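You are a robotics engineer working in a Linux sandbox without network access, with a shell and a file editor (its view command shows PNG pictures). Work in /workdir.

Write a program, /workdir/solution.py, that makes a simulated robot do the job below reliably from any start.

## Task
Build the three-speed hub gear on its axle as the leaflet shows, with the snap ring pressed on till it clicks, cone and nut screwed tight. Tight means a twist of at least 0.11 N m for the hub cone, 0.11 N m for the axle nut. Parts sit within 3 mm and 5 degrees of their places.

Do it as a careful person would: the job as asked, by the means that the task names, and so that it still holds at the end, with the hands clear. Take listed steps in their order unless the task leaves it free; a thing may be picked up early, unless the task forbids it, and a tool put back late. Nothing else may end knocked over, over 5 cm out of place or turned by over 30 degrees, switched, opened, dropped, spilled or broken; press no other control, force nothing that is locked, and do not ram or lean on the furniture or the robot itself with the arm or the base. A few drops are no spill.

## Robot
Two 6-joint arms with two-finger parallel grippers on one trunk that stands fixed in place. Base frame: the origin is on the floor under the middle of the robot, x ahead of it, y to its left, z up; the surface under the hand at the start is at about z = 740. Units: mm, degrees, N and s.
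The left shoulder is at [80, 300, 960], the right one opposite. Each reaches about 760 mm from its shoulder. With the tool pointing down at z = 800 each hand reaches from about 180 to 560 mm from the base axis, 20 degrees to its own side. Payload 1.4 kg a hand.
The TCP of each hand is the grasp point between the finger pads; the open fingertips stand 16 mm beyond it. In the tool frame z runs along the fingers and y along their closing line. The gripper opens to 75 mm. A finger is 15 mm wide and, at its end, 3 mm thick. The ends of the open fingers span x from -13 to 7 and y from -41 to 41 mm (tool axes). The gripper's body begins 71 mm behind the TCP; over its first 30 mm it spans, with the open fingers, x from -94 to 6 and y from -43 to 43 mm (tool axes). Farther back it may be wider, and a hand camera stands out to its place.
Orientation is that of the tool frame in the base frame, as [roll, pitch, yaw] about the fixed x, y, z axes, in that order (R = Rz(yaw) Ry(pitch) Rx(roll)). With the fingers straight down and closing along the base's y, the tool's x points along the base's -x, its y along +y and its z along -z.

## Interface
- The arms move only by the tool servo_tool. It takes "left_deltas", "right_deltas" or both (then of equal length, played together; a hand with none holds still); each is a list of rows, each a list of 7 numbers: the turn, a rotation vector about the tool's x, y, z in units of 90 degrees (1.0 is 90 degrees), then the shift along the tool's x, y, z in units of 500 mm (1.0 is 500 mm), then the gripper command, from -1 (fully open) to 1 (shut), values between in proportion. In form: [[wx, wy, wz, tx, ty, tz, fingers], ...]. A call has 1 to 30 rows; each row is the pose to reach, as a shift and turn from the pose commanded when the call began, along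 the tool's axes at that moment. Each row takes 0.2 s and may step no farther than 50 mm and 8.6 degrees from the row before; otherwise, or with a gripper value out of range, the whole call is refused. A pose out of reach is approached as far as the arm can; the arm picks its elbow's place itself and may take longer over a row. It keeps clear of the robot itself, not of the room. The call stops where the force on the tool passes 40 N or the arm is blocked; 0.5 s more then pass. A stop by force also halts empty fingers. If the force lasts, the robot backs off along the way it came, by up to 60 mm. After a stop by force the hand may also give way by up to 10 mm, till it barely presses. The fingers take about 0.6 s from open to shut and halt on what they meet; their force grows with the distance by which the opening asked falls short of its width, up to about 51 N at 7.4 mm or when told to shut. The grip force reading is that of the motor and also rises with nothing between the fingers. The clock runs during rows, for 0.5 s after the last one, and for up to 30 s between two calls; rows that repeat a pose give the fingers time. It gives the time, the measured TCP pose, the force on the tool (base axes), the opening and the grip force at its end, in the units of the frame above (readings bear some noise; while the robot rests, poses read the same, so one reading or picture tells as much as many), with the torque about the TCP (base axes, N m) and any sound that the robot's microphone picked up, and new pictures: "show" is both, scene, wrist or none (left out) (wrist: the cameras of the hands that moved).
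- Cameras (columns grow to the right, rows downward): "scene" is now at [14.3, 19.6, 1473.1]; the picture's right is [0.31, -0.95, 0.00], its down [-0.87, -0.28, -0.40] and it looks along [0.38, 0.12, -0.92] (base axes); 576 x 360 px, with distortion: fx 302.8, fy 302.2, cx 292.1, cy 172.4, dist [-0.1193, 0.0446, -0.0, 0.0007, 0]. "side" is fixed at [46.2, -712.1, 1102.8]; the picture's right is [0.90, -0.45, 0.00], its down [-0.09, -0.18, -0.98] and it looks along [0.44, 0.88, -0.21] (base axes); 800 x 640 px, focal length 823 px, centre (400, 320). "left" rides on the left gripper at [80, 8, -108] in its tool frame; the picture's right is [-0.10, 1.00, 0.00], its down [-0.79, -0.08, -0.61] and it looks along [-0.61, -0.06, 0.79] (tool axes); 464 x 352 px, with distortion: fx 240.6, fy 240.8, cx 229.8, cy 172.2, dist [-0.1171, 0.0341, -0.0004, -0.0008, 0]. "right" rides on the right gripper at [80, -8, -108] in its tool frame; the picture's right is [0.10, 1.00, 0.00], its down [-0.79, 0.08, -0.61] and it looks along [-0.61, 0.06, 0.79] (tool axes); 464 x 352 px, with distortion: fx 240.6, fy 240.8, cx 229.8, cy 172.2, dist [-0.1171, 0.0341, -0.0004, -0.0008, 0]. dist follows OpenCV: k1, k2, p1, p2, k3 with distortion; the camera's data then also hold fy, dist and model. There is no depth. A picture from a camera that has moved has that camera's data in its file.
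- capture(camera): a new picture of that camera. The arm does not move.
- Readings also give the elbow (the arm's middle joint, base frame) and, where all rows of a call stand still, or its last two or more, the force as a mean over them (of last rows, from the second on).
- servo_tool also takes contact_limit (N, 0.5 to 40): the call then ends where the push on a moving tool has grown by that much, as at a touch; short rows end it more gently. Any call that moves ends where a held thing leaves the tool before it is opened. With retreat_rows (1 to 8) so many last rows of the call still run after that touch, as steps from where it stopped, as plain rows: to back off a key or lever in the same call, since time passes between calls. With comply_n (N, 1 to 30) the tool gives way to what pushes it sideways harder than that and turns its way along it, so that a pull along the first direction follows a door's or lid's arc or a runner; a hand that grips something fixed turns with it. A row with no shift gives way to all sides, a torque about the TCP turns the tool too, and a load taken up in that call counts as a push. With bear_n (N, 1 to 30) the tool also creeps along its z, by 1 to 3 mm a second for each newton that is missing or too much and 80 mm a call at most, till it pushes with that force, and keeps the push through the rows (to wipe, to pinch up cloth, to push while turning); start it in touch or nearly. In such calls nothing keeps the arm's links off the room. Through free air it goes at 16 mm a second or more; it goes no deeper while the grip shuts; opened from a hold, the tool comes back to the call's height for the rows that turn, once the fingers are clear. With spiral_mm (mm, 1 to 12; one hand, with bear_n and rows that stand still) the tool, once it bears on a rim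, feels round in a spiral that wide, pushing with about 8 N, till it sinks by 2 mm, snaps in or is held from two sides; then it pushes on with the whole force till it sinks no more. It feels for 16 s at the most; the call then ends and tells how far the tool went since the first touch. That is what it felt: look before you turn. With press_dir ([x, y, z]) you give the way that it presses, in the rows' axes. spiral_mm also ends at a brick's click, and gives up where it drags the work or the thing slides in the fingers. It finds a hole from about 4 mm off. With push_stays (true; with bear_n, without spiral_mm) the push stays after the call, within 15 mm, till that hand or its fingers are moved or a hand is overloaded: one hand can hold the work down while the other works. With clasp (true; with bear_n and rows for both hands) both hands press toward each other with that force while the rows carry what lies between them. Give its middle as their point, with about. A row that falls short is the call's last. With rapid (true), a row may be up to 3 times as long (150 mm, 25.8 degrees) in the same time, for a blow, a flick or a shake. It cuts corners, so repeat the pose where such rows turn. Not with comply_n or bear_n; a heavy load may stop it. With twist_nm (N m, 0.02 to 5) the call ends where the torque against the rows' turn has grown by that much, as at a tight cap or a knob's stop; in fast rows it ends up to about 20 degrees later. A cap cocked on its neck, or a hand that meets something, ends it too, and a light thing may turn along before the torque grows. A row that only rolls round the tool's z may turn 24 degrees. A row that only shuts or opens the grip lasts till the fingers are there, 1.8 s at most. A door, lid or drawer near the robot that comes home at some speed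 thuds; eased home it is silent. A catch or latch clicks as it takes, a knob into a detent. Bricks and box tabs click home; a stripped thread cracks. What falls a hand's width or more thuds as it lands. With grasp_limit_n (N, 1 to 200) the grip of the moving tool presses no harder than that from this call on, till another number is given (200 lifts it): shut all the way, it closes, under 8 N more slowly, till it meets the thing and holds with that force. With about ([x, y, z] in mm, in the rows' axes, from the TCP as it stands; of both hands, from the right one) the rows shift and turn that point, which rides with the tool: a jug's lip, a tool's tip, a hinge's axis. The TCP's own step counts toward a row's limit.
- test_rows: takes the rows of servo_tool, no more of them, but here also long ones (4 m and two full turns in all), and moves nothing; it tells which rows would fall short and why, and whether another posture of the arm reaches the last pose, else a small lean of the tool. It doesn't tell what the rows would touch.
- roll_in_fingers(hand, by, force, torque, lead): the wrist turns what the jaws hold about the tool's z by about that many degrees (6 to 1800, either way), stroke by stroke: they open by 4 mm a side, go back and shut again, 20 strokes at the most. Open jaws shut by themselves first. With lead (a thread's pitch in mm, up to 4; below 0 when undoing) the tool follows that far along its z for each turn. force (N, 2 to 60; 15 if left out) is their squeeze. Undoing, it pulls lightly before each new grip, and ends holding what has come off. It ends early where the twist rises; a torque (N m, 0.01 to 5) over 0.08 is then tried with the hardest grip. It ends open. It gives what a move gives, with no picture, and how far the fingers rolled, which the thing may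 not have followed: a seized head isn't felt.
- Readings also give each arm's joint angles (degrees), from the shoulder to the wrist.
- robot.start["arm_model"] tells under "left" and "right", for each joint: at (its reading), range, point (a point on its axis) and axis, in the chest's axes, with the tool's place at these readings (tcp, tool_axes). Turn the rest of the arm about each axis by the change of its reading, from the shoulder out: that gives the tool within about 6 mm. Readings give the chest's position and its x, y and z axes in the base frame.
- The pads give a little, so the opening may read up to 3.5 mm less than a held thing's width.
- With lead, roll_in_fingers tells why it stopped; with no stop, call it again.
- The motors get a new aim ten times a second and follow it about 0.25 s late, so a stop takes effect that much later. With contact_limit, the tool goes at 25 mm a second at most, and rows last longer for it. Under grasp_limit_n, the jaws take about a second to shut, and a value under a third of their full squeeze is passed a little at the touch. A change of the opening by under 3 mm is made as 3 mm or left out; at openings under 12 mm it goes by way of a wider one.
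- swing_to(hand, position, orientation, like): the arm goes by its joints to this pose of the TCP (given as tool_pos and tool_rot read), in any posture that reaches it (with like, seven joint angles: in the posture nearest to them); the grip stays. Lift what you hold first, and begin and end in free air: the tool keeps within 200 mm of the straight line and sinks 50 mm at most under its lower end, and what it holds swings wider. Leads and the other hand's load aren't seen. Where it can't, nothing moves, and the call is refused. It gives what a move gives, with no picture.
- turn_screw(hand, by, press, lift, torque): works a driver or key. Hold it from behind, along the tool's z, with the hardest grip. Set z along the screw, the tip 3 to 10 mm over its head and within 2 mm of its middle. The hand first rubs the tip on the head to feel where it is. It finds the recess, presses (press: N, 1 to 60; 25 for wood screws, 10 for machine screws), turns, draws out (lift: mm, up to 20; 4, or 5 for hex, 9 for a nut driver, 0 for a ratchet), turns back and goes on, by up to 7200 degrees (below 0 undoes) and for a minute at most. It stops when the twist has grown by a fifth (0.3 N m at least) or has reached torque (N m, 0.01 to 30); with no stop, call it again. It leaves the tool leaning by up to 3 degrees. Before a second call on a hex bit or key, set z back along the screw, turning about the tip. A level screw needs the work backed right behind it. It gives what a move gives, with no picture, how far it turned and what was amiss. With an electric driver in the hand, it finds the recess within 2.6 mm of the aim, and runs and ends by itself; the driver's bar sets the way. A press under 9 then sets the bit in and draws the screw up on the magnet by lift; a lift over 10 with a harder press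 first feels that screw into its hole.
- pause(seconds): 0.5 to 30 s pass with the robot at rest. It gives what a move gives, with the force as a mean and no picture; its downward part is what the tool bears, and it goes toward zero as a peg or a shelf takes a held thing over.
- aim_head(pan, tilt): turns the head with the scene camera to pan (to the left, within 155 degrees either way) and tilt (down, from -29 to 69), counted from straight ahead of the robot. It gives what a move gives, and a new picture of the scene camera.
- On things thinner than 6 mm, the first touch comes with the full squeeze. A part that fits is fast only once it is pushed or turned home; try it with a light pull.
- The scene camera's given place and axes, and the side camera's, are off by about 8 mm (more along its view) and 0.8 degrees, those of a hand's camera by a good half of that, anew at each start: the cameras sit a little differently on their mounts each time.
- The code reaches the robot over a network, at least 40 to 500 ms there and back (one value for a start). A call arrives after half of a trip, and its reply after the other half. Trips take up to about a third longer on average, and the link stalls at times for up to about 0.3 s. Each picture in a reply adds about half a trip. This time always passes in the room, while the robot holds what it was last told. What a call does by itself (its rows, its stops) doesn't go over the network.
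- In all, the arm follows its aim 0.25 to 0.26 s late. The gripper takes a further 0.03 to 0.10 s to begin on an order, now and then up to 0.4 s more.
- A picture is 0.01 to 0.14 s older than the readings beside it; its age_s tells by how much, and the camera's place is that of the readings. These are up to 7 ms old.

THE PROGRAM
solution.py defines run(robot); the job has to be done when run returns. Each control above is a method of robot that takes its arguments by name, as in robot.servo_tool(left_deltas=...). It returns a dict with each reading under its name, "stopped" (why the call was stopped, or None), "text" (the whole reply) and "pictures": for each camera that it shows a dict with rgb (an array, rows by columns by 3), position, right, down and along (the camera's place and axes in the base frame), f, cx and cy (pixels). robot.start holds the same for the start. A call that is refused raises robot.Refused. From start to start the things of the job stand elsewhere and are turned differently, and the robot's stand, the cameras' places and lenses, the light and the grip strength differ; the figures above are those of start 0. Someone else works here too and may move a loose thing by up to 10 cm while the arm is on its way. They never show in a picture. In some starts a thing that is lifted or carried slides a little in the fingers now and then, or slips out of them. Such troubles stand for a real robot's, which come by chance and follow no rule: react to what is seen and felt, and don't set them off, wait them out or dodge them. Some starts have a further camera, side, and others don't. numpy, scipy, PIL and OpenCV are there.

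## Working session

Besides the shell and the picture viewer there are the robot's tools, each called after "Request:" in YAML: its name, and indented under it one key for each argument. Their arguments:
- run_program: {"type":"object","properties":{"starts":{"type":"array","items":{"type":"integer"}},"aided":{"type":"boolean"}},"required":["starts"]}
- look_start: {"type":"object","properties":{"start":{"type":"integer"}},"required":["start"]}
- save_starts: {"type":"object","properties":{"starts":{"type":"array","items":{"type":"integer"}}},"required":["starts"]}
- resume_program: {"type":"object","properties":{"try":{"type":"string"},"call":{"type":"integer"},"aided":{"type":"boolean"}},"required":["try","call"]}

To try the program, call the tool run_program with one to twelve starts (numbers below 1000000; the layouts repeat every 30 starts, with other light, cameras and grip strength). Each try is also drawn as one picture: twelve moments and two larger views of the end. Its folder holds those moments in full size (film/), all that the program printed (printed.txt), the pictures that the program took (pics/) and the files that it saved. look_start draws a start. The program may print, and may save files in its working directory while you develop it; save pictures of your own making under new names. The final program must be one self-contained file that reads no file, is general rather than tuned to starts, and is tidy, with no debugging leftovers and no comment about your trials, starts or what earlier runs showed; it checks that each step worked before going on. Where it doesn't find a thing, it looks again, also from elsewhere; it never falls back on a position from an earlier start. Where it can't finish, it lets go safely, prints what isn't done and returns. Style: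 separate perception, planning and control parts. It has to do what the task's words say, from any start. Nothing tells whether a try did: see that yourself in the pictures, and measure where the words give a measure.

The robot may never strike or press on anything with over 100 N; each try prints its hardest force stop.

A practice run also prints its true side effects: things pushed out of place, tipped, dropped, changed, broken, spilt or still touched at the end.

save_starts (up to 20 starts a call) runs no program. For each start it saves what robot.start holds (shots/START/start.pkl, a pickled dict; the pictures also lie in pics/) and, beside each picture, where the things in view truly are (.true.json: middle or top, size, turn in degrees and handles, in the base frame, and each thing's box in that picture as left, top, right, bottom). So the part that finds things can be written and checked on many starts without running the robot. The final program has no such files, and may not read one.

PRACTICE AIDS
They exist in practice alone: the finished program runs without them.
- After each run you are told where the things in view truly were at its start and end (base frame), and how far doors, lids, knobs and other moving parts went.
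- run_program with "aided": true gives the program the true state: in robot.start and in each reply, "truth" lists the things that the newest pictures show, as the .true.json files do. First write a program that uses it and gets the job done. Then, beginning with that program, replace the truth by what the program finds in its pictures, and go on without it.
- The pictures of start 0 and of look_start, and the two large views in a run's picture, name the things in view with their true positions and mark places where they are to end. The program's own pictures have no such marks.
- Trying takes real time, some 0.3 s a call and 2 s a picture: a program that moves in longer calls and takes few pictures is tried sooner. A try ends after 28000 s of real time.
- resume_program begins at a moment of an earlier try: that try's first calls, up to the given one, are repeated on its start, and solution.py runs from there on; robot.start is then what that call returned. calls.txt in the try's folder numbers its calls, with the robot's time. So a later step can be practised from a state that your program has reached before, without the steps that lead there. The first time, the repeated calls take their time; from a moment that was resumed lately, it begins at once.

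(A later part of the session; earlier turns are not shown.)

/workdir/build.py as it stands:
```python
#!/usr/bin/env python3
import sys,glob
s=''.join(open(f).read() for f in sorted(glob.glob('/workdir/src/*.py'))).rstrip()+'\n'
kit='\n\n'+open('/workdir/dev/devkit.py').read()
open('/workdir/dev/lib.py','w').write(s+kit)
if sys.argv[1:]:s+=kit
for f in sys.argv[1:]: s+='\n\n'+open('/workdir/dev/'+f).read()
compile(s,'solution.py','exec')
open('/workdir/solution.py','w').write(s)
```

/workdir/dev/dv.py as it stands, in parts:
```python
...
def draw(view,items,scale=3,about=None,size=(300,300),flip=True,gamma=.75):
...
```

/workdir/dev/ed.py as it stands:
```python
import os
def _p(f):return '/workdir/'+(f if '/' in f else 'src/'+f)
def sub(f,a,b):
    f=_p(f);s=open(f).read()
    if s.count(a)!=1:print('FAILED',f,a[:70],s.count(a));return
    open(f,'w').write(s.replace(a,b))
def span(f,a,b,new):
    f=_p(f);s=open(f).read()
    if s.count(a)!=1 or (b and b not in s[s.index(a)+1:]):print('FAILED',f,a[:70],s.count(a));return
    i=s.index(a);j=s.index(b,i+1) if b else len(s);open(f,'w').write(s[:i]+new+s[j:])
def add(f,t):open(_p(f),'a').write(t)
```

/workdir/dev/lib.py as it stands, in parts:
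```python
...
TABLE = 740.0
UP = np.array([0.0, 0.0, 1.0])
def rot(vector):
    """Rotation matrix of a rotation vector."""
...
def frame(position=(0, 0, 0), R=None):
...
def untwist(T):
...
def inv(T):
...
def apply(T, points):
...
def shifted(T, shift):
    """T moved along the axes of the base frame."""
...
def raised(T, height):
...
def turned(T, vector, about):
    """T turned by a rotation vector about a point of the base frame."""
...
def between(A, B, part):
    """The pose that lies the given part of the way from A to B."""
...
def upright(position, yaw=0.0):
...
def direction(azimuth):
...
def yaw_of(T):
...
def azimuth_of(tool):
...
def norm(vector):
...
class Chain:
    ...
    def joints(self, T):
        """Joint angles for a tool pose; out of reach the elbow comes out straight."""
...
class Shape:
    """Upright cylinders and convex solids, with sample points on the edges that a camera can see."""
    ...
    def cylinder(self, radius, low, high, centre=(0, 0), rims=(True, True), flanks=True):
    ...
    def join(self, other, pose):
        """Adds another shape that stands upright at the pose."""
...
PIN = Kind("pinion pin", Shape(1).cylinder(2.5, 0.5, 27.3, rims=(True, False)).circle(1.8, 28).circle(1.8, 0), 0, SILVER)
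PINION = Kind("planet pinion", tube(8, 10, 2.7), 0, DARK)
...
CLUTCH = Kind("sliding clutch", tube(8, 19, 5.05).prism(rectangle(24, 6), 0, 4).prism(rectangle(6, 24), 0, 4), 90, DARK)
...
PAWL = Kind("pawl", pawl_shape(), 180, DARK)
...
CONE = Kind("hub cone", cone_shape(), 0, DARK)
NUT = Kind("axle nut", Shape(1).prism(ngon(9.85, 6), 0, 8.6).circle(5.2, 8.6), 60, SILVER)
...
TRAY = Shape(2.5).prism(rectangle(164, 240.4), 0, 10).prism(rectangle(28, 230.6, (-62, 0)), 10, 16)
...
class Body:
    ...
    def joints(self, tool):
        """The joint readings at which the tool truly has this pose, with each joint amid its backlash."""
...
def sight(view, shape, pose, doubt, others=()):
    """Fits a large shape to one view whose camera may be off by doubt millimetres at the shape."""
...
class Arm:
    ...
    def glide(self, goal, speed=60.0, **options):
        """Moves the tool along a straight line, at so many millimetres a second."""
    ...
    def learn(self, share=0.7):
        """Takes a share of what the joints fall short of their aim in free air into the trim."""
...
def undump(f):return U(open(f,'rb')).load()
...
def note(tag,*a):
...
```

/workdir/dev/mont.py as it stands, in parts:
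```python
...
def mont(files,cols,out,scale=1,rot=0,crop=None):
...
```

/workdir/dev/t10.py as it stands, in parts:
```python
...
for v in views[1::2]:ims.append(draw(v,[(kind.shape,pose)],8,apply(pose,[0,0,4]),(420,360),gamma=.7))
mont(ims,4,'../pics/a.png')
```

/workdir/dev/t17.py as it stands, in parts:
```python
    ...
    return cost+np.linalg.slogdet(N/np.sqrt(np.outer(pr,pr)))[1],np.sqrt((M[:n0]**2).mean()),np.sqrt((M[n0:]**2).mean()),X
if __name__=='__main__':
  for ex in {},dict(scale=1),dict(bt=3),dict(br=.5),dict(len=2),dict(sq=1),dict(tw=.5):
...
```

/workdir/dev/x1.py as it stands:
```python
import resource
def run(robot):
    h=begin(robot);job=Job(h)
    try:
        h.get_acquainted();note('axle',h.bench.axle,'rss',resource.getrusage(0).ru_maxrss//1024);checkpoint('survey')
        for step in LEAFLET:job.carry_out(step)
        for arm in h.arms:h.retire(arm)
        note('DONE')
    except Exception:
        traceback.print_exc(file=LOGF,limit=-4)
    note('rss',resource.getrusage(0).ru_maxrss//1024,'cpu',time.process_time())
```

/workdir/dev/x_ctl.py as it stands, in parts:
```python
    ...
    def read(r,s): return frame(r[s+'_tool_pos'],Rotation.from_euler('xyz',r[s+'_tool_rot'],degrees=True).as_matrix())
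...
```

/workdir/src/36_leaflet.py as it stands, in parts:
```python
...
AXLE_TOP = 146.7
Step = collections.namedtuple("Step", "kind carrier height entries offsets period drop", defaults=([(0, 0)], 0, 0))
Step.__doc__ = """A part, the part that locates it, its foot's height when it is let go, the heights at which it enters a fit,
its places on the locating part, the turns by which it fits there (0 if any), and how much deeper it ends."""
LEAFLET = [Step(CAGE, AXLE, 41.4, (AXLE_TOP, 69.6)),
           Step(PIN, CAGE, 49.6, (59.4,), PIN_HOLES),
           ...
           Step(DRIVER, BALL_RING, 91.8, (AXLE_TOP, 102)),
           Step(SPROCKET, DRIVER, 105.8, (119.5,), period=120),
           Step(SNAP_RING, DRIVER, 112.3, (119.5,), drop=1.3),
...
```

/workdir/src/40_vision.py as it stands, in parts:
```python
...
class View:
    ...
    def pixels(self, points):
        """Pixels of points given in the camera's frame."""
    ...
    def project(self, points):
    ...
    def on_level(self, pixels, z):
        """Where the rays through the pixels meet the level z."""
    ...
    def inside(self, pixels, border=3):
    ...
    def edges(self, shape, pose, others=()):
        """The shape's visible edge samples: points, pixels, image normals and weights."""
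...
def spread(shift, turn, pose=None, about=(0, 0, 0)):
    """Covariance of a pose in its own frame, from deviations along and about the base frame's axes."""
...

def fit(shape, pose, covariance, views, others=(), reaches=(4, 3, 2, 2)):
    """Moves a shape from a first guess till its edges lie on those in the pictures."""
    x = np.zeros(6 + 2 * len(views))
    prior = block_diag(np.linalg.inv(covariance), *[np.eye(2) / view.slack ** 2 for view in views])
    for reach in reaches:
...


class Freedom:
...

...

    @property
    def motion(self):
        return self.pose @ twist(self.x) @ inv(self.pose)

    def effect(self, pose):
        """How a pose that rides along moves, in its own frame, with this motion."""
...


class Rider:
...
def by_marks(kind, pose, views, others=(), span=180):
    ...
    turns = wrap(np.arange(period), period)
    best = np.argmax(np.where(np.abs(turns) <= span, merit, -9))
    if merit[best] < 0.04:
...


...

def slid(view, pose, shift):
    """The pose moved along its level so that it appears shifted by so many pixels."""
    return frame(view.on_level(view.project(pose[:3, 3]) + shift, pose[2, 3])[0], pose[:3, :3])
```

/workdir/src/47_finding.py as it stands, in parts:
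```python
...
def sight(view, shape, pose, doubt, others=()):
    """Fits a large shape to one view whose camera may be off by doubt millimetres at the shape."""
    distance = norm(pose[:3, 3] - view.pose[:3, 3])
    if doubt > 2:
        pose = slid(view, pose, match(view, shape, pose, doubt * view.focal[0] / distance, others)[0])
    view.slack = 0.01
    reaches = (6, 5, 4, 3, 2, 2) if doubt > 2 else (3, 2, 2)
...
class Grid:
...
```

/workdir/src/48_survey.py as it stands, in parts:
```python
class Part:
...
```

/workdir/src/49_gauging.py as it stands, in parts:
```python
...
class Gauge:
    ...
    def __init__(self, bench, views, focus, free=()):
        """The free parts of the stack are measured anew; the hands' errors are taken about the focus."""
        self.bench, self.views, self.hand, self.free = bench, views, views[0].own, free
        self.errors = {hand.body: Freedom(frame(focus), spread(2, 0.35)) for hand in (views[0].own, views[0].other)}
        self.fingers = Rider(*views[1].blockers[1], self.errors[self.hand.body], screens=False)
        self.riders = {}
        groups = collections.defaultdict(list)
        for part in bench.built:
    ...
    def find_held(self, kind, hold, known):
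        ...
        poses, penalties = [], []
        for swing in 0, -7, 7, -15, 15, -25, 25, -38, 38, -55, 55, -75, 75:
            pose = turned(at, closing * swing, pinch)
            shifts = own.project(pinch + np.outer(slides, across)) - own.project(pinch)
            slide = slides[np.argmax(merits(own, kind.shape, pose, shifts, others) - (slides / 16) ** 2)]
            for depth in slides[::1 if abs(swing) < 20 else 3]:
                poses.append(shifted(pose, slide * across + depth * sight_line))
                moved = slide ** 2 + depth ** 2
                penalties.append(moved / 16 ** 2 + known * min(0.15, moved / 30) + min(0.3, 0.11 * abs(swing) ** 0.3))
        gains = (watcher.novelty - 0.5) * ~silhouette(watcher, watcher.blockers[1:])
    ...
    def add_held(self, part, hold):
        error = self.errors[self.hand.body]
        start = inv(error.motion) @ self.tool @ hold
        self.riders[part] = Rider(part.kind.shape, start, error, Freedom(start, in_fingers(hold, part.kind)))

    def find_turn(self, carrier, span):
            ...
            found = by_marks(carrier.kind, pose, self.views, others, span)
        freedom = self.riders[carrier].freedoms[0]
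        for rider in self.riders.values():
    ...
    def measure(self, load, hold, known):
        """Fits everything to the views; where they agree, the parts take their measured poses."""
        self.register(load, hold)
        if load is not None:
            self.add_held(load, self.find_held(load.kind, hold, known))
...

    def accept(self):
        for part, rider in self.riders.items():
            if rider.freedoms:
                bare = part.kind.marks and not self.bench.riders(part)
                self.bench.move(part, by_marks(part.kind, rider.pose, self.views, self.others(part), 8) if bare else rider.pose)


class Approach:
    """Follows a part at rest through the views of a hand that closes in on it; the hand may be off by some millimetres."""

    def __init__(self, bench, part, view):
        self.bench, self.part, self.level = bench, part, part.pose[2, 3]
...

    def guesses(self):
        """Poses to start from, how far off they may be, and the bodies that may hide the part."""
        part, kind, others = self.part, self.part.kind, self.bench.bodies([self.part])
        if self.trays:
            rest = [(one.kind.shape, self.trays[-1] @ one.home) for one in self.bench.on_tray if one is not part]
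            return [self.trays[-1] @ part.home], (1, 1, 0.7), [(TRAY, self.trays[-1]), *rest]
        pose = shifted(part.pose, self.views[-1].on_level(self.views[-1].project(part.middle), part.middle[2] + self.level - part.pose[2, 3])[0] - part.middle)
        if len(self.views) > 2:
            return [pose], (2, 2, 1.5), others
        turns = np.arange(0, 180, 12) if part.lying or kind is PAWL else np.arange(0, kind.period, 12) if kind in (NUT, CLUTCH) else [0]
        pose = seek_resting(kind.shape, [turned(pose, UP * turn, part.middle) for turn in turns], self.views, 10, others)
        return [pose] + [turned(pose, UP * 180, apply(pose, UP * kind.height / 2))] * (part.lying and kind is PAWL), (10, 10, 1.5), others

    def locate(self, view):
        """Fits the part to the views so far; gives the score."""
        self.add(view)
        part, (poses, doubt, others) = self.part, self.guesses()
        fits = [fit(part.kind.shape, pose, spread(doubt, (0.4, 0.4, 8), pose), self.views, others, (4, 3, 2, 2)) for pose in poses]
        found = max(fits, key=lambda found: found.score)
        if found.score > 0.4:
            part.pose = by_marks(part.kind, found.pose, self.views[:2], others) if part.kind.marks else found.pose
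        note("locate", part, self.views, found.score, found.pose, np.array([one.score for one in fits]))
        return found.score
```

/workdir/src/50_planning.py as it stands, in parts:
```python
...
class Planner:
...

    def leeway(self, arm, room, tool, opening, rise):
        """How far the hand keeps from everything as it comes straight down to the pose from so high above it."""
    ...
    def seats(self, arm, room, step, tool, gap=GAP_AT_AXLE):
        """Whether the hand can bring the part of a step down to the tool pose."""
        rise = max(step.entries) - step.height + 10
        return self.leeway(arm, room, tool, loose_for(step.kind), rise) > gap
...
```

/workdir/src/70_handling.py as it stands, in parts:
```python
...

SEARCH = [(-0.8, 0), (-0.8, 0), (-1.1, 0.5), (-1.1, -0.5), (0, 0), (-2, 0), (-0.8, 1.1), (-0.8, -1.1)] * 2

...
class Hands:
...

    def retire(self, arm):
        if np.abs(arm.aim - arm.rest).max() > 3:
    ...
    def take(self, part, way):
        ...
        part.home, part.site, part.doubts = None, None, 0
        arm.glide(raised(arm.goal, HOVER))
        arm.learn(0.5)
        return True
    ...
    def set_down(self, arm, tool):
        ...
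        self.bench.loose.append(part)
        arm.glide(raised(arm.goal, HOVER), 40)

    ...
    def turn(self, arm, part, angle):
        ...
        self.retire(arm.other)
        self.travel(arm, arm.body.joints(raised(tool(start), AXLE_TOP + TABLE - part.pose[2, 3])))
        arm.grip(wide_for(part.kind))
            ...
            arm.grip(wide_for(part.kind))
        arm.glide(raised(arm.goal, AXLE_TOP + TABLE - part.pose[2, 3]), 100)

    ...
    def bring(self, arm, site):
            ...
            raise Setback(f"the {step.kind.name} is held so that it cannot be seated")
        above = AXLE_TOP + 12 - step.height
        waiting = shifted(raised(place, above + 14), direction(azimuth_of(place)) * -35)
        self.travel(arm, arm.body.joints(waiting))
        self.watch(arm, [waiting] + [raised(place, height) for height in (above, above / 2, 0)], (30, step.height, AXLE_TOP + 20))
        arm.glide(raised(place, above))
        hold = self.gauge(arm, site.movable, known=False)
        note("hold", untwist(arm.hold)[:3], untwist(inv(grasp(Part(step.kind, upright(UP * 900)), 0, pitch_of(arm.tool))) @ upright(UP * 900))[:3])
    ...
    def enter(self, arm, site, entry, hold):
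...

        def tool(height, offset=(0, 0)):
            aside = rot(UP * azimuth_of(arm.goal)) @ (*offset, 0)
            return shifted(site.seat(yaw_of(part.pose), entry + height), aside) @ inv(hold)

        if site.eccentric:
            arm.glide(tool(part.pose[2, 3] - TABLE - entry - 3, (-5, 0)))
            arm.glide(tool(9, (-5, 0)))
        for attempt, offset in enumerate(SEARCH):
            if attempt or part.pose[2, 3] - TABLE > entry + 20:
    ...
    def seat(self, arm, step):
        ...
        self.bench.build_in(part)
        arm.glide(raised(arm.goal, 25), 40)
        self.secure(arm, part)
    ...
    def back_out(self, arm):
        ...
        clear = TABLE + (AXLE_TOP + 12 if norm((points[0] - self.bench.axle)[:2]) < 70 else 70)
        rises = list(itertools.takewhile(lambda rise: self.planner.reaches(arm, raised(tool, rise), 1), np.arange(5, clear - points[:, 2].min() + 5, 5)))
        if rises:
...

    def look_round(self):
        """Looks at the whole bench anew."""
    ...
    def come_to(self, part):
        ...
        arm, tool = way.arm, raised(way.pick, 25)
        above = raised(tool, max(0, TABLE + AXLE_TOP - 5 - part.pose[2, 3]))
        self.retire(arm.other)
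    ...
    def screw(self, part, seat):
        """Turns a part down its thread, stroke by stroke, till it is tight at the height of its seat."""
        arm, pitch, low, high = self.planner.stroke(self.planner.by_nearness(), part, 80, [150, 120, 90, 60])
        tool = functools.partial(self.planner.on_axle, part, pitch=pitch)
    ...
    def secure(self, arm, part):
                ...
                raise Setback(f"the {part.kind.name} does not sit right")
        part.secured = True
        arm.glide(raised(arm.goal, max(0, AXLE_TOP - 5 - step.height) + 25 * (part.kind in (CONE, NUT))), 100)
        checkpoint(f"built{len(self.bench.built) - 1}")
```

```bash
cd /workdir/dev; cat > /tmp/e.py <<'E'
from ed import *
# --- vision
sub('40_vision.py','''def fit(shape, pose, covariance, views, others=(), reaches=(4, 3, 2, 2)):
    """Moves a shape from a first guess till its edges lie on those in the pictures."""
    x = np.zeros(6 + 2 * len(views))
''','''def fit(shape, pose, covariance, views, others=(), reaches=(4, 3, 2, 2), start=None):
    """Moves a shape from where it is expected, or from a start near there, till its edges lie on those in the pictures."""
    x = np.r_[np.zeros(6) if start is None else untwist(inv(pose) @ start), np.zeros(2 * len(views))]
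''')
span('40_vision.py','def slid(','XXXXEND','') if 0 else None
sub('40_vision.py','''def slid(view, pose, shift):
    """The pose moved along its level so that it appears shifted by so many pixels."""
    return frame(view.on_level(view.project(pose[:3, 3]) + shift, pose[2, 3])[0], pose[:3, :3])''','''def slid(view, pose, shift, point=(0, 0, 0)):
    """The pose moved along its level so that a point of it appears shifted by so many pixels."""
    point = apply(pose, point)
    return shifted(pose, view.on_level(view.project(point) + shift, point[2])[0] - point)''')
sub('47_finding.py','''    distance = norm(pose[:3, 3] - view.pose[:3, 3])
    if doubt > 2:
        pose = slid(view, pose, match(view, shape, pose, doubt * view.focal[0] / distance, others)[0])
''','''    points = view.edges(shape, pose, others)[0]
    if doubt > 2 and len(points):
        middle = points.mean(0)
        distance = norm(apply(pose, middle) - view.pose[:3, 3])
        pose = slid(view, pose, match(view, shape, pose, doubt * view.focal[0] / distance, others)[0], middle)
''')
# --- leaflet
sub('36_leaflet.py','''Step = collections.namedtuple("Step", "kind carrier height entries offsets period drop", defaults=([(0, 0)], 0, 0))
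Step.__doc__ = """A part, the part that locates it, its foot's height when it is let go, the heights at which it enters a fit,
its places on the locating part, the turns by which it fits there (0 if any), and how much deeper it ends."""
''','''

class Step(collections.namedtuple("Step", "kind carrier height entries offsets period drop", defaults=([(0, 0)], 0, 0))):
    """A part, the part that locates it, its foot's height when it is let go, the heights at which it enters a fit,
    its places on the locating part, the turns by which it fits there (0 if any), and how much deeper it ends."""

    @property
    def eccentric(self):
        return self.kind in (PIN, PINION, PAWL)


''')
sub('36_leaflet.py','''    @property
    def eccentric(self):
        return self.step.kind in (PIN, PINION, PAWL)

''','')
sub('36_leaflet.py','105.8, (119.5,), period=120','105.8, (117.8,), period=120')
import re,glob
for f in glob.glob('../src/*.py'):
    s=open(f).read();t=re.sub(r'(site|sites\[0\])\.eccentric',r'\1.step.eccentric',s)
    if t!=s:open(f,'w').write(t)
# --- gauge
span('49_gauging.py','        self.riders = {}\n','    @property\n    def tool','''        axle, *stack = bench.built
        self.groups = collections.defaultdict(list)
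        for part in stack:
            rest = next((one for one in stack if not {one, *one.carriers} & set(free)), None)
            self.groups[next((one for one in (part, *part.carriers) if one in free), rest)].append(part)
        play = Freedom(axle.pose, spread((0.4, 0.4, 0.01), 0.01))
        self.riders = {axle: Rider(joined([axle.body], axle.pose), axle.pose)}
        for part, members in self.groups.items():
            freedoms = self.riders[part.carrier].freedoms if part.carrier in free else (play,)
            if part in free:
                freedoms += (Freedom(part.pose, spread(0.25, (1.2, 1.2, 1)) if part.carrier in free else spread(0.5, (0.7, 0.7, 4))),)
            self.riders[part] = Rider(joined([one.body for one in members], part.pose, 1.0 if part in free else 1.5), part.pose, *freedoms)

''')
sub('49_gauging.py','self.riders[carrier].freedoms[0]','self.riders[carrier].freedoms[-1]')
sub('49_gauging.py','''        start = inv(error.motion) @ self.tool @ hold
''','''        start = inv(error.motion) @ self.tool @ hold
        self.groups[part] = [part]
''')
span('49_gauging.py','    def accept(self):','class Approach','''    def accept(self):
        for part, members in self.groups.items():
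            pose = self.riders[part].pose
            if part.kind.marks and part in (*self.free, self.load) and not self.bench.riders(part):
                pose = by_marks(part.kind, pose, self.views, self.others(part), 8)
            motion = pose @ inv(part.pose)
            for one in members:
                one.pose = motion @ one.pose


''')
sub('49_gauging.py','''        self.register(load, hold)
        if load is not None:''','''        self.load = load
        self.register(load, hold)
        if load is not None:''')
sub('49_gauging.py','''self.bench, self.views, self.hand, self.free = bench, views, views[0].own, free
''','''self.bench, self.views, self.hand, self.free, self.load = bench, views, views[0].own, free, None
''')
span('49_gauging.py','    def guesses(self):','XXX','') if 0 else None
s=open('../src/49_gauging.py').read();i=s.index('    def guesses(self):')
s=s[:i]+'''    def guesses(self):
        """Poses to start from, how far off they may be, and the bodies that may hide the part."""
        part, kind, others = self.part, self.part.kind, self.bench.bodies([self.part])
        if self.trays:
            rest = [(one.kind.shape, self.trays[-1] @ one.home) for one in self.bench.on_tray if one is not part]
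            return [self.trays[-1] @ part.home], (1, 1, 0.7), [(TRAY, self.trays[-1]), *rest]
        if len(self.views) > 2:
            return [part.pose], (2, 2, 1.5), others
        turns = np.arange(0, 180, 12) if part.lying or kind is PAWL else np.arange(0, kind.period, 12) if kind in (NUT, CLUTCH) else [0]
        pose = seek_resting(kind.shape, [turned(part.pose, UP * turn, part.middle) for turn in turns], self.views, 10, others)
        return [pose] + [turned(pose, UP * 180, apply(pose, UP * kind.height / 2))] * (part.lying and kind is PAWL), (10, 10, 1.5), others

    def locate(self, view):
        """Fits the part to the views so far; gives the score."""
        self.add(view)
        part, (starts, doubt, others), fits = self.part, self.guesses(), []
        for start in starts:
            expected = start if self.trays else raised(start, self.level - start[2, 3])
            fits.append(fit(part.kind.shape, expected, spread(doubt, (0.4, 0.4, 8), start), self.views, others, start=start))
        found = max(fits, key=lambda found: found.score)
        if found.score > 0.4:
            part.pose = by_marks(part.kind, found.pose, self.views[:2], others) if part.kind.marks else found.pose
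        note("locate", part, self.views, found.score, found.pose, np.array([one.score for one in fits]))
        return found.score


'''
open('../src/49_gauging.py','w').write(s)
sub('49_gauging.py','''        for swing in 0, -7, 7, -15, 15, -25, 25, -38, 38, -55, 55, -75, 75:
''','''        wide = kind.radius > 20
        for swing in np.outer((-1, 1), (3, 6, 10, 14, 18, 23, 28, 34, 41, 50) if wide else (7, 15, 25, 38, 55, 75)).ravel().tolist() + [0]:
''')
sub('49_gauging.py','min(0.3, 0.11 * abs(swing) ** 0.3))','(0.04 if wide else 0.11) * min(30, abs(swing)) ** 0.3)')
sub('49_gauging.py','slides[::1 if abs(swing) < 20 else 3]','slides[::1 if abs(swing) < 8 else 2 if abs(swing) < 20 else 3]')
# --- bench
sub('48_survey.py','''    @property
    def missing(self):''','''    def true_up(self):
        """Sets the parts that sit in holes or slots exactly into them, so that errors do not add up."""
        for part in self.built[1:]:
            if part.site.step.eccentric:
                part.pose = part.site.seat(yaw_of(part.pose))

    @property
    def missing(self):''')
sub('70_handling.py','''        part.secured = True
        arm.glide(raised(arm.goal, max(0, AXLE_TOP - 5 - step.height) + 25 * (part.kind in (CONE, NUT))), 100)''','''        part.secured = True
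        self.bench.true_up()
        self.rise(arm, max(0, AXLE_TOP - 5 - step.height) + 25 * (part.kind in (CONE, NUT)), 100)''')
# --- reach
sub('50_planning.py','''    def leeway(self, arm, room, tool, opening, rise):''','''    def highest(self, arm, tool, rise):
        """The tool pose raised by so much, or as far as the arm reaches."""
        heights = np.linspace(0, rise, math.ceil(rise / 5) + 1)[1:] if rise > 0 else []
        return raised(tool, max(itertools.takewhile(lambda height: self.reaches(arm, raised(tool, height), 2), heights), default=0))

    def leeway(self, arm, room, tool, opening, rise):''')
sub('50_planning.py','rise = max(step.entries) - step.height + 10','rise = max(step.entries) - step.height + (35 if step.eccentric else 10)')
sub('70_handling.py','''    def retire(self, arm):''','''    def rise(self, arm, height, speed=40):
        arm.glide(self.planner.highest(arm, arm.goal, height), speed)

    def retire(self, arm):''')
sub('70_handling.py','''        arm.glide(raised(arm.goal, HOVER))
        arm.learn(0.5)''','''        self.rise(arm, HOVER, 60)
        arm.learn(0.5)''')
sub('70_handling.py','arm.glide(raised(arm.goal, HOVER), 40)','self.rise(arm, HOVER)')
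sub('70_handling.py','arm.body.joints(raised(tool(start), AXLE_TOP + TABLE - part.pose[2, 3]))','arm.body.joints(self.planner.highest(arm, tool(start), AXLE_TOP + TABLE - part.pose[2, 3]))')
sub('70_handling.py','arm.glide(raised(arm.goal, AXLE_TOP + TABLE - part.pose[2, 3]), 100)','self.rise(arm, AXLE_TOP + TABLE - part.pose[2, 3], 100)')
sub('70_handling.py','''        above = AXLE_TOP + 12 - step.height
        waiting = shifted(raised(place, above + 14), direction(azimuth_of(place)) * -35)
        self.travel(arm, arm.body.joints(waiting))
        self.watch(arm, [waiting] + [raised(place, height) for height in (above, above / 2, 0)], (30, step.height, AXLE_TOP + 20))
        arm.glide(raised(place, above))
''','''        above = self.planner.highest(arm, place, AXLE_TOP + 12 - step.height)
        waiting = shifted(raised(above, 14), direction(azimuth_of(place)) * -35)
        self.travel(arm, arm.body.joints(waiting))
        self.watch(arm, [waiting, above, between(above, place, 0.5), place], (30, step.height, AXLE_TOP + 20))
        arm.glide(above)
''')
sub('70_handling.py','arm.glide(raised(arm.goal, 25), 40)','self.rise(arm, 25)')
span('70_handling.py','        rises = list(itertools.takewhile(','    def look_round','''        if clear > points[:, 2].min():
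            self.rise(arm, clear - points[:, 2].min())

''')
sub('70_handling.py','above = raised(tool, max(0, TABLE + AXLE_TOP - 5 - part.pose[2, 3]))','above = self.planner.highest(arm, tool, TABLE + AXLE_TOP - 5 - part.pose[2, 3])')
sub('70_handling.py','part, 80, [150, 120, 90, 60])','part, 65, [120, 90, 60])')
# --- search
span('70_handling.py','SEARCH = [','TWIST =','''SEARCH = [(-0.7, 0, 0), (-0.7, 0, 0), (-1, 0.5, 0), (-0.2, -0.5, 0), (-0.7, 0, 3), (-0.7, 0, -3), (0.3, 0.3, 0), (-1.7, -0.3, 0),
          (-0.7, 0, 6), (-0.7, 0, -6), (-0.7, 1, 0), (-0.7, -1, 0), (0.3, 0, 2), (-1.5, 0, -2), (-0.7, 0, 9), (-0.7, 0, -9)]
''')
sub('70_handling.py','''        def tool(height, offset=(0, 0)):
            aside = rot(UP * azimuth_of(arm.goal)) @ (*offset, 0)
            return shifted(site.seat(yaw_of(part.pose), entry + height), aside) @ inv(hold)

        if site.step.eccentric:
            arm.glide(tool(part.pose[2, 3] - TABLE - entry - 3, (-5, 0)))
            arm.glide(tool(9, (-5, 0)))
''','''        def tool(height, offset=(0, 0, 0)):
            outward, across, turn = offset
            seat = site.seat(yaw_of(part.pose), entry + height) @ upright((0, 0, 0), turn * (site.step.period == 120))
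            return shifted(seat, rot(UP * azimuth_of(arm.goal)) @ (outward, across, 0)) @ inv(hold)

        if site.step.eccentric and part.pose[2, 3] - TABLE > entry + 20:
            arm.glide(tool(part.pose[2, 3] - TABLE - entry - 3, (-5, 0, 0)))
            arm.glide(tool(9, (-5, 0, 0)))
''')
E
PYTHONPATH=. python /tmp/e.py; cd ..; ./build.py x1.py; cd dev; python lint.py; cat > /tmp/t32.py <<'E'
from dv import *
import time
def replay(s,n):
    g0,a=undump(f'../runs/057_start{s}/g{n:03d}.pkl')
    focus=g0.errors[g0.hand.body].pose[:3,3]
    g=Gauge(g0.bench,g0.views,focus,g0.free);t=time.time();ok=g.measure(*a);b=g.bench;p=a[0] or g.free[-1];T=g.riders[p].pose
    print(s,n,p.kind.name,ok,(T[:3,3]-b.axle).round(1),'tilt',(T[:2,2]*57.3).round(1),'yaw',round(yaw_of(T),1),np.array([r.score for r in g.riders.values()]),'play',[r for r in g.riders.values()][1].freedoms[0].x[:2] if len(b.built)>1 else '',[round(yaw_of(f.pose),1) for f in g.free],round(time.time()-t,1))
    return g
if __name__=='__main__':
  for a in sys.argv[1:]:
    s,ns=a.split(':')
    for n in ns.split(','):replay(s,int(n))
E
cp /tmp/t32.py rp.py; OMP_NUM_THREADS=1 python rp.py 44:137,138,139,140,141,142,143,148 39:308,309,310,330,341 53:358,359,360,361,362,363,364
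```

```text
44 137 sprocket True [ -1.3  -2.5 158.3] tilt [ 0.4 -1. ] yaw 11.3 [0.7  0.73 0.72 0.75] play [ 0.14 -0.08] [np.float64(-38.1)] 1.4
44 138 sprocket True [ -1.5   0.5 123.1] tilt [0.4 0.3] yaw 13.3 [0.73 0.75 0.73 0.72] play [-0.02 -0.42] [np.float64(14.8)] 1.4
44 139 sprocket True [  0.3   0.4 117.4] tilt [0.3 0.1] yaw 3.1 [0.73 0.72 0.7  0.74] play [-0.17 -0.58] [np.float64(12.8)] 1.3
44 140 sprocket True [ -1.2   0.6 119.1] tilt [-9.1  6.6] yaw 2.6 [0.71 0.73 0.68 0.71] play [-0.12 -0.49] [np.float64(13.8)] 1.3
44 141 sprocket True [ -1.2   0.3 116.2] tilt [-10.9   6.3] yaw 3.8 [0.71 0.74 0.71 0.72] play [-0.07 -0.45] [np.float64(3.3)] 1.3
44 142 sprocket True [ -1.6   0.3 117.7] tilt [-14.9   9.3] yaw 3.0 [0.73 0.74 0.72 0.74] play [-0.03 -0.39] [np.float64(3.3)] 1.3
44 143 sprocket True [ -0.8  -0.2 114. ] tilt [-16.1  10.6] yaw 1.6 [0.71 0.73 0.75 0.74] play [-0.03 -0.32] [np.float64(3.2)] 1.3
44 148 sprocket True [  1.6  -2.9 158.5] tilt [-30.7  19.6] yaw -4.1 [0.7  0.72 0.26 0.39] play [ 0.11 -0.04] [np.float64(-1.2)] 1.4
39 308 axle nut True [  0.3  -0.1 159.4] tilt [ 0.8 -0.4] yaw 32.0 [0.67 0.67 0.74] play [0.43 0.06] [] 0.9
39 309 axle nut True [ -0.9   0.6 147. ] tilt [-1.  -0.3] yaw 32.4 [0.65 0.65 0.76] play [0.23 0.32] [] 0.8
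39 310 axle nut True [ -1.6   0.8 153.7] tilt [-0.2  0.1] yaw 32.3 [0.67 0.66 0.75] play [0.18 0.23] [] 0.9
39 330 axle nut True [ -0.2   1.3 147. ] tilt [-0.1  0.3] yaw 35.8 [0.65 0.66 0.75] play [0.14 0.31] [] 0.9
39 341 axle nut True [  0.6  -0.9 143.4] tilt [-0.2 -0.2] yaw 31.4 [0.66 0.66 0.69] play [0.22 0.32] [] 0.8
53 358 sprocket True [ -0.2   0.8 159.3] tilt [0.2 0.4] yaw 33.4 [0.7  0.76 0.7  0.7 ] play [-0.25  0.38] [np.float64(34.1)] 1.4
53 359 sprocket True [ -2.3  -0.8 123.2] tilt [ 0.1 -0.2] yaw 36.7 [0.68 0.77 0.68 0.62] play [0.33 0.69] [np.float64(34.9)] 1.3
53 360 sprocket True [ -0.7  -0.5 116.3] tilt [ 0.4 -0.4] yaw 40.2 [0.68 0.76 0.71 0.66] play [0.36 0.67] [np.float64(39.9)] 1.3
53 361 sprocket True [ -2.6  -1.8 124.1] tilt [ 0.6 -0.1] yaw 40.1 [0.69 0.76 0.67 0.68] play [0.35 0.61] [np.float64(34.9)] 1.3
53 362 sprocket True [ -3.3  -3.5 119.7] tilt [0.4 0.1] yaw 42.1 [0.68 0.75 0.72 0.68] play [0.28 0.7 ] [np.float64(42.2)] 1.3
53 363 sprocket True [ -4.1  -3.3 126.9] tilt [0.8 0.4] yaw 48.3 [0.69 0.73 0.65 0.66] play [0.28 0.65] [np.float64(48.3)] 1.3
53 364 sprocket True [ -5.6  -2.4 118.6] tilt [-3.5 -1.6] yaw 35.2 [0.66 0.76 0.79 0.66] play [0.44 0.66] [np.float64(35.9)] 1.2Traceback (most recent call last):
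  File "/workdir/dev/lint.py", line 2, in <module>
    src=open(sys.argv[1]).read();t=ast.parse(src)
             ~~~~~~~~^^^
IndexError: list index out of range
```

```bash
cd /workdir/dev; cat > /tmp/v5.py <<'E'
from rp import *
ims=[]
for s,n in (44,137),(53,359),(53,363),(53,364):
    g=replay(s,n);c=g.bench.axle+UP*125
    it=[(r.shape,r.pose) for r in list(g.riders.values())[::-1]]
    for v in g.views:ims+=[draw(v,it,3 if n!=137 else 2,c,(400,400)),draw(v,[],3 if n!=137 else 2,c,(400,400))]
mont(ims,4,'../pics/a.png')
E
rm -f ../pics/a.png; OMP_NUM_THREADS=1 PYTHONPATH=.:$PYTHONPATH python /tmp/v5.py >/dev/null; python lint.py ../solution.py | head
```

```text
undefined set()
unused ['persistent_id', 'reducer_override', 'persistent_load']
self-calls []
```

View /workdir/pics/a.png

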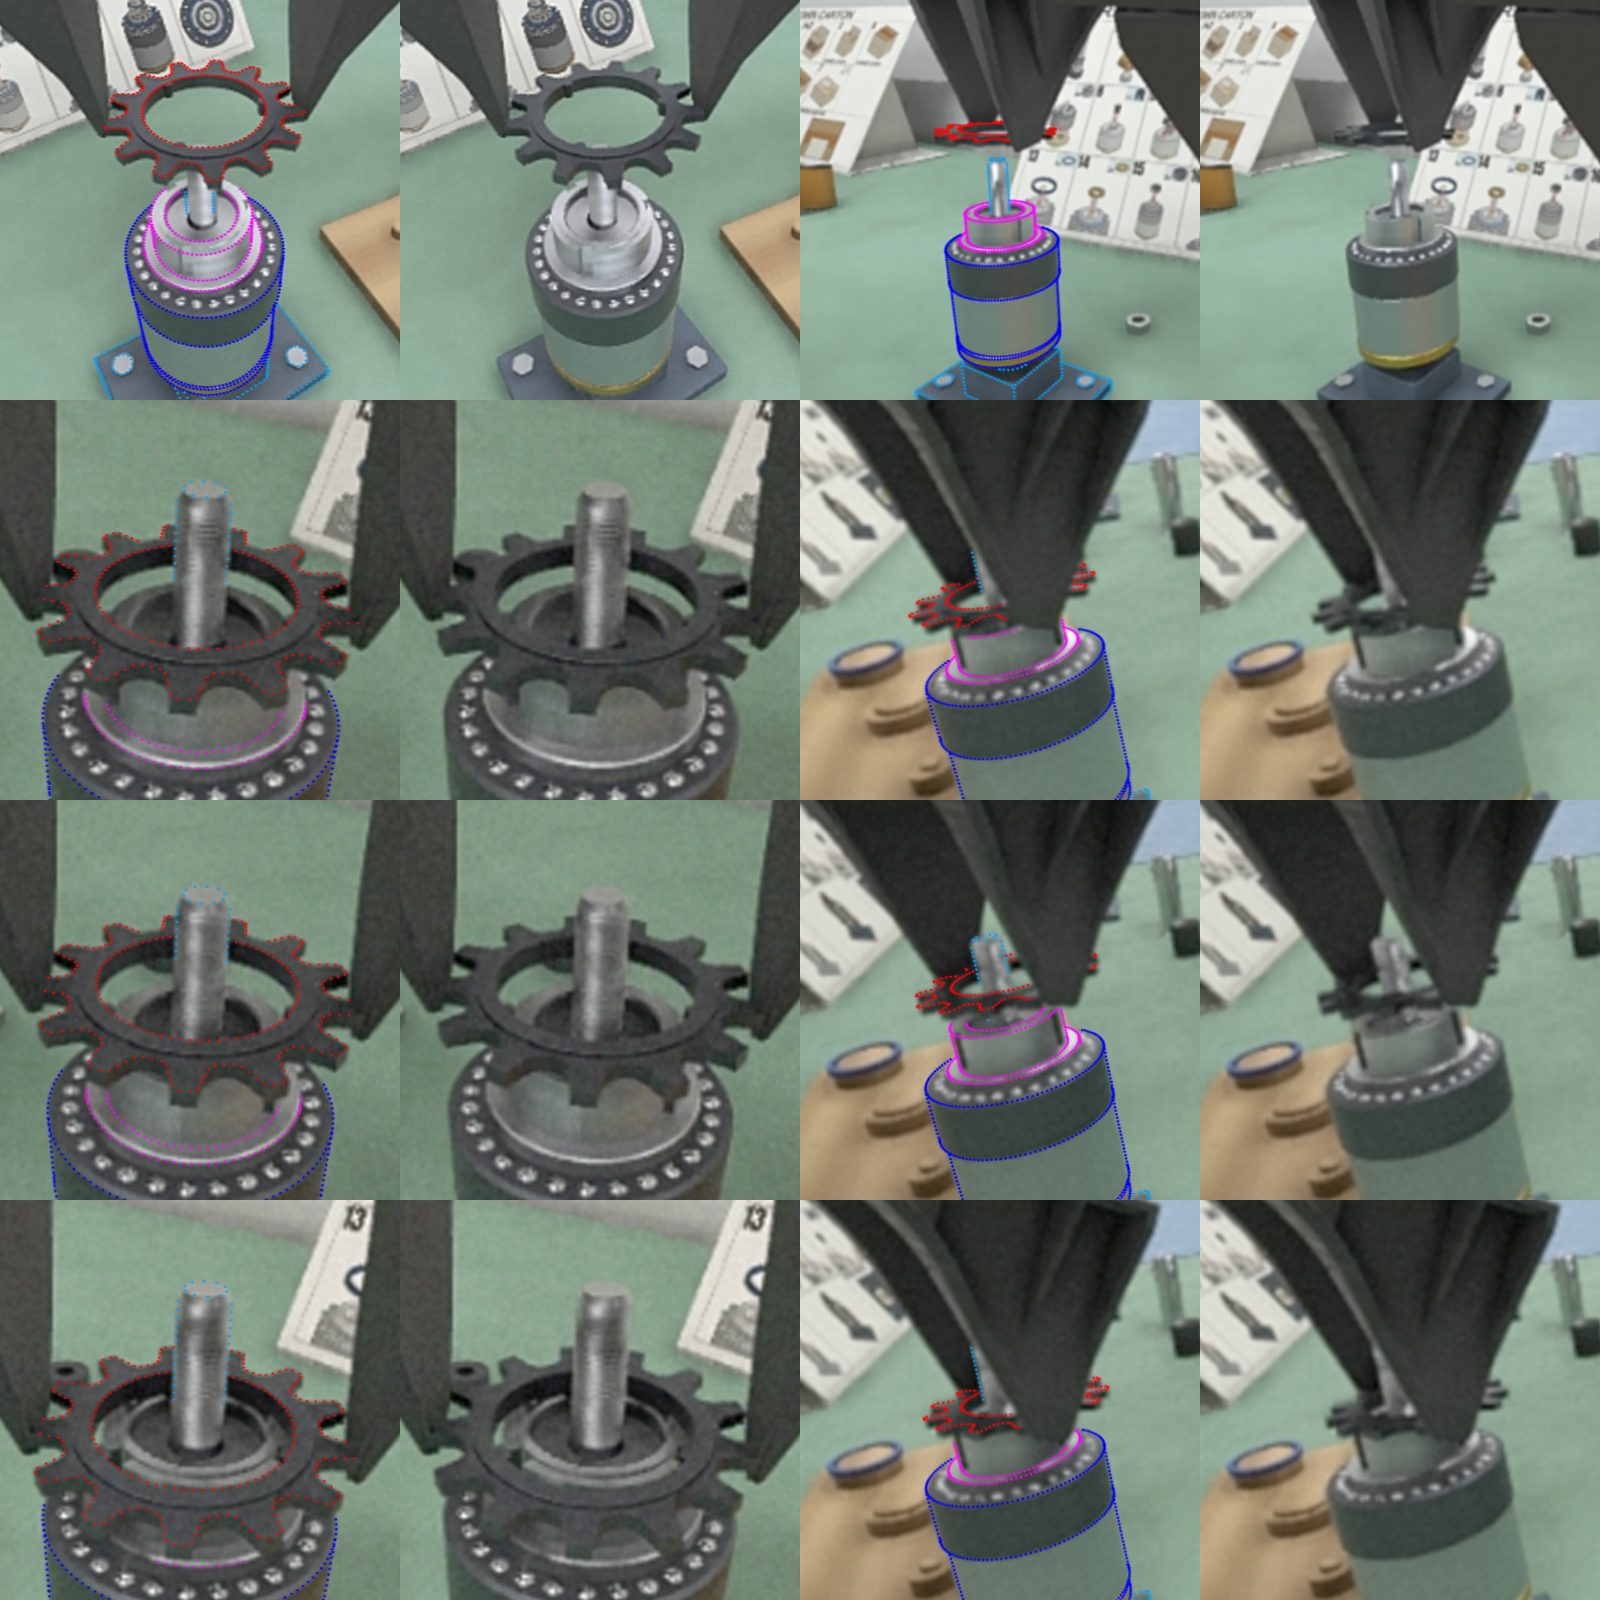

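```bash
cd /workdir/dev; cat > /tmp/e.py <<'E'
from ed import *
sub('40_vision.py','np.where(np.abs(turns) <= span, merit, -9))','np.where(np.abs(turns) <= span, merit - 0.002 * np.abs(turns) * (span < 180), -9))')
E
PYTHONPATH=. python /tmp/e.py; cd ..; ./build.py x1.py; cd dev; cat > /tmp/v6.py <<'E'
from dv import *
ims=[]
c,h=undump('../runs/057_start49/cp_setback2546.pkl');b=h.bench
PED=[((-5,80.2),17,4.9),((15.2,-5.2),22,17.3),((45.2,-88.5),19,17.3),((-17.3,-85.8),8,4.9)]
S=Shape(2.5).join(TRAY,np.eye(4))
for c_,r,bo in PED:S.cylinder(r,10,20,c_).cylinder(bo,20,23,c_)
tag,kind,pose,views,bodies=undump(f'../runs/057_start49/n343.pkl')
T=sight(views[-1],TRAY,b.tray,5).pose
V=undump('../runs/057_start49/sweep2629.pkl');p=apply(b.tray,(0,0,22));V=[v for v in V if v.inside(v.project(p)[0],60)];V.sort(key=lambda v:norm(v.pose[:3,3]-p))
for v in [views[-1],views[0],V[0],V[1]]:
    T=sight(v,TRAY,b.tray,5).pose
    ims.append(draw(v,[(S,T)],2.6,apply(T,(10,-20,20)),(800,700)))
mont(ims,2,'../pics/a.png')
E
rm -f ../pics/a.png; OMP_NUM_THREADS=1 PYTHONPATH=.:$PYTHONPATH python /tmp/v6.py
```

```text
(no output)
```

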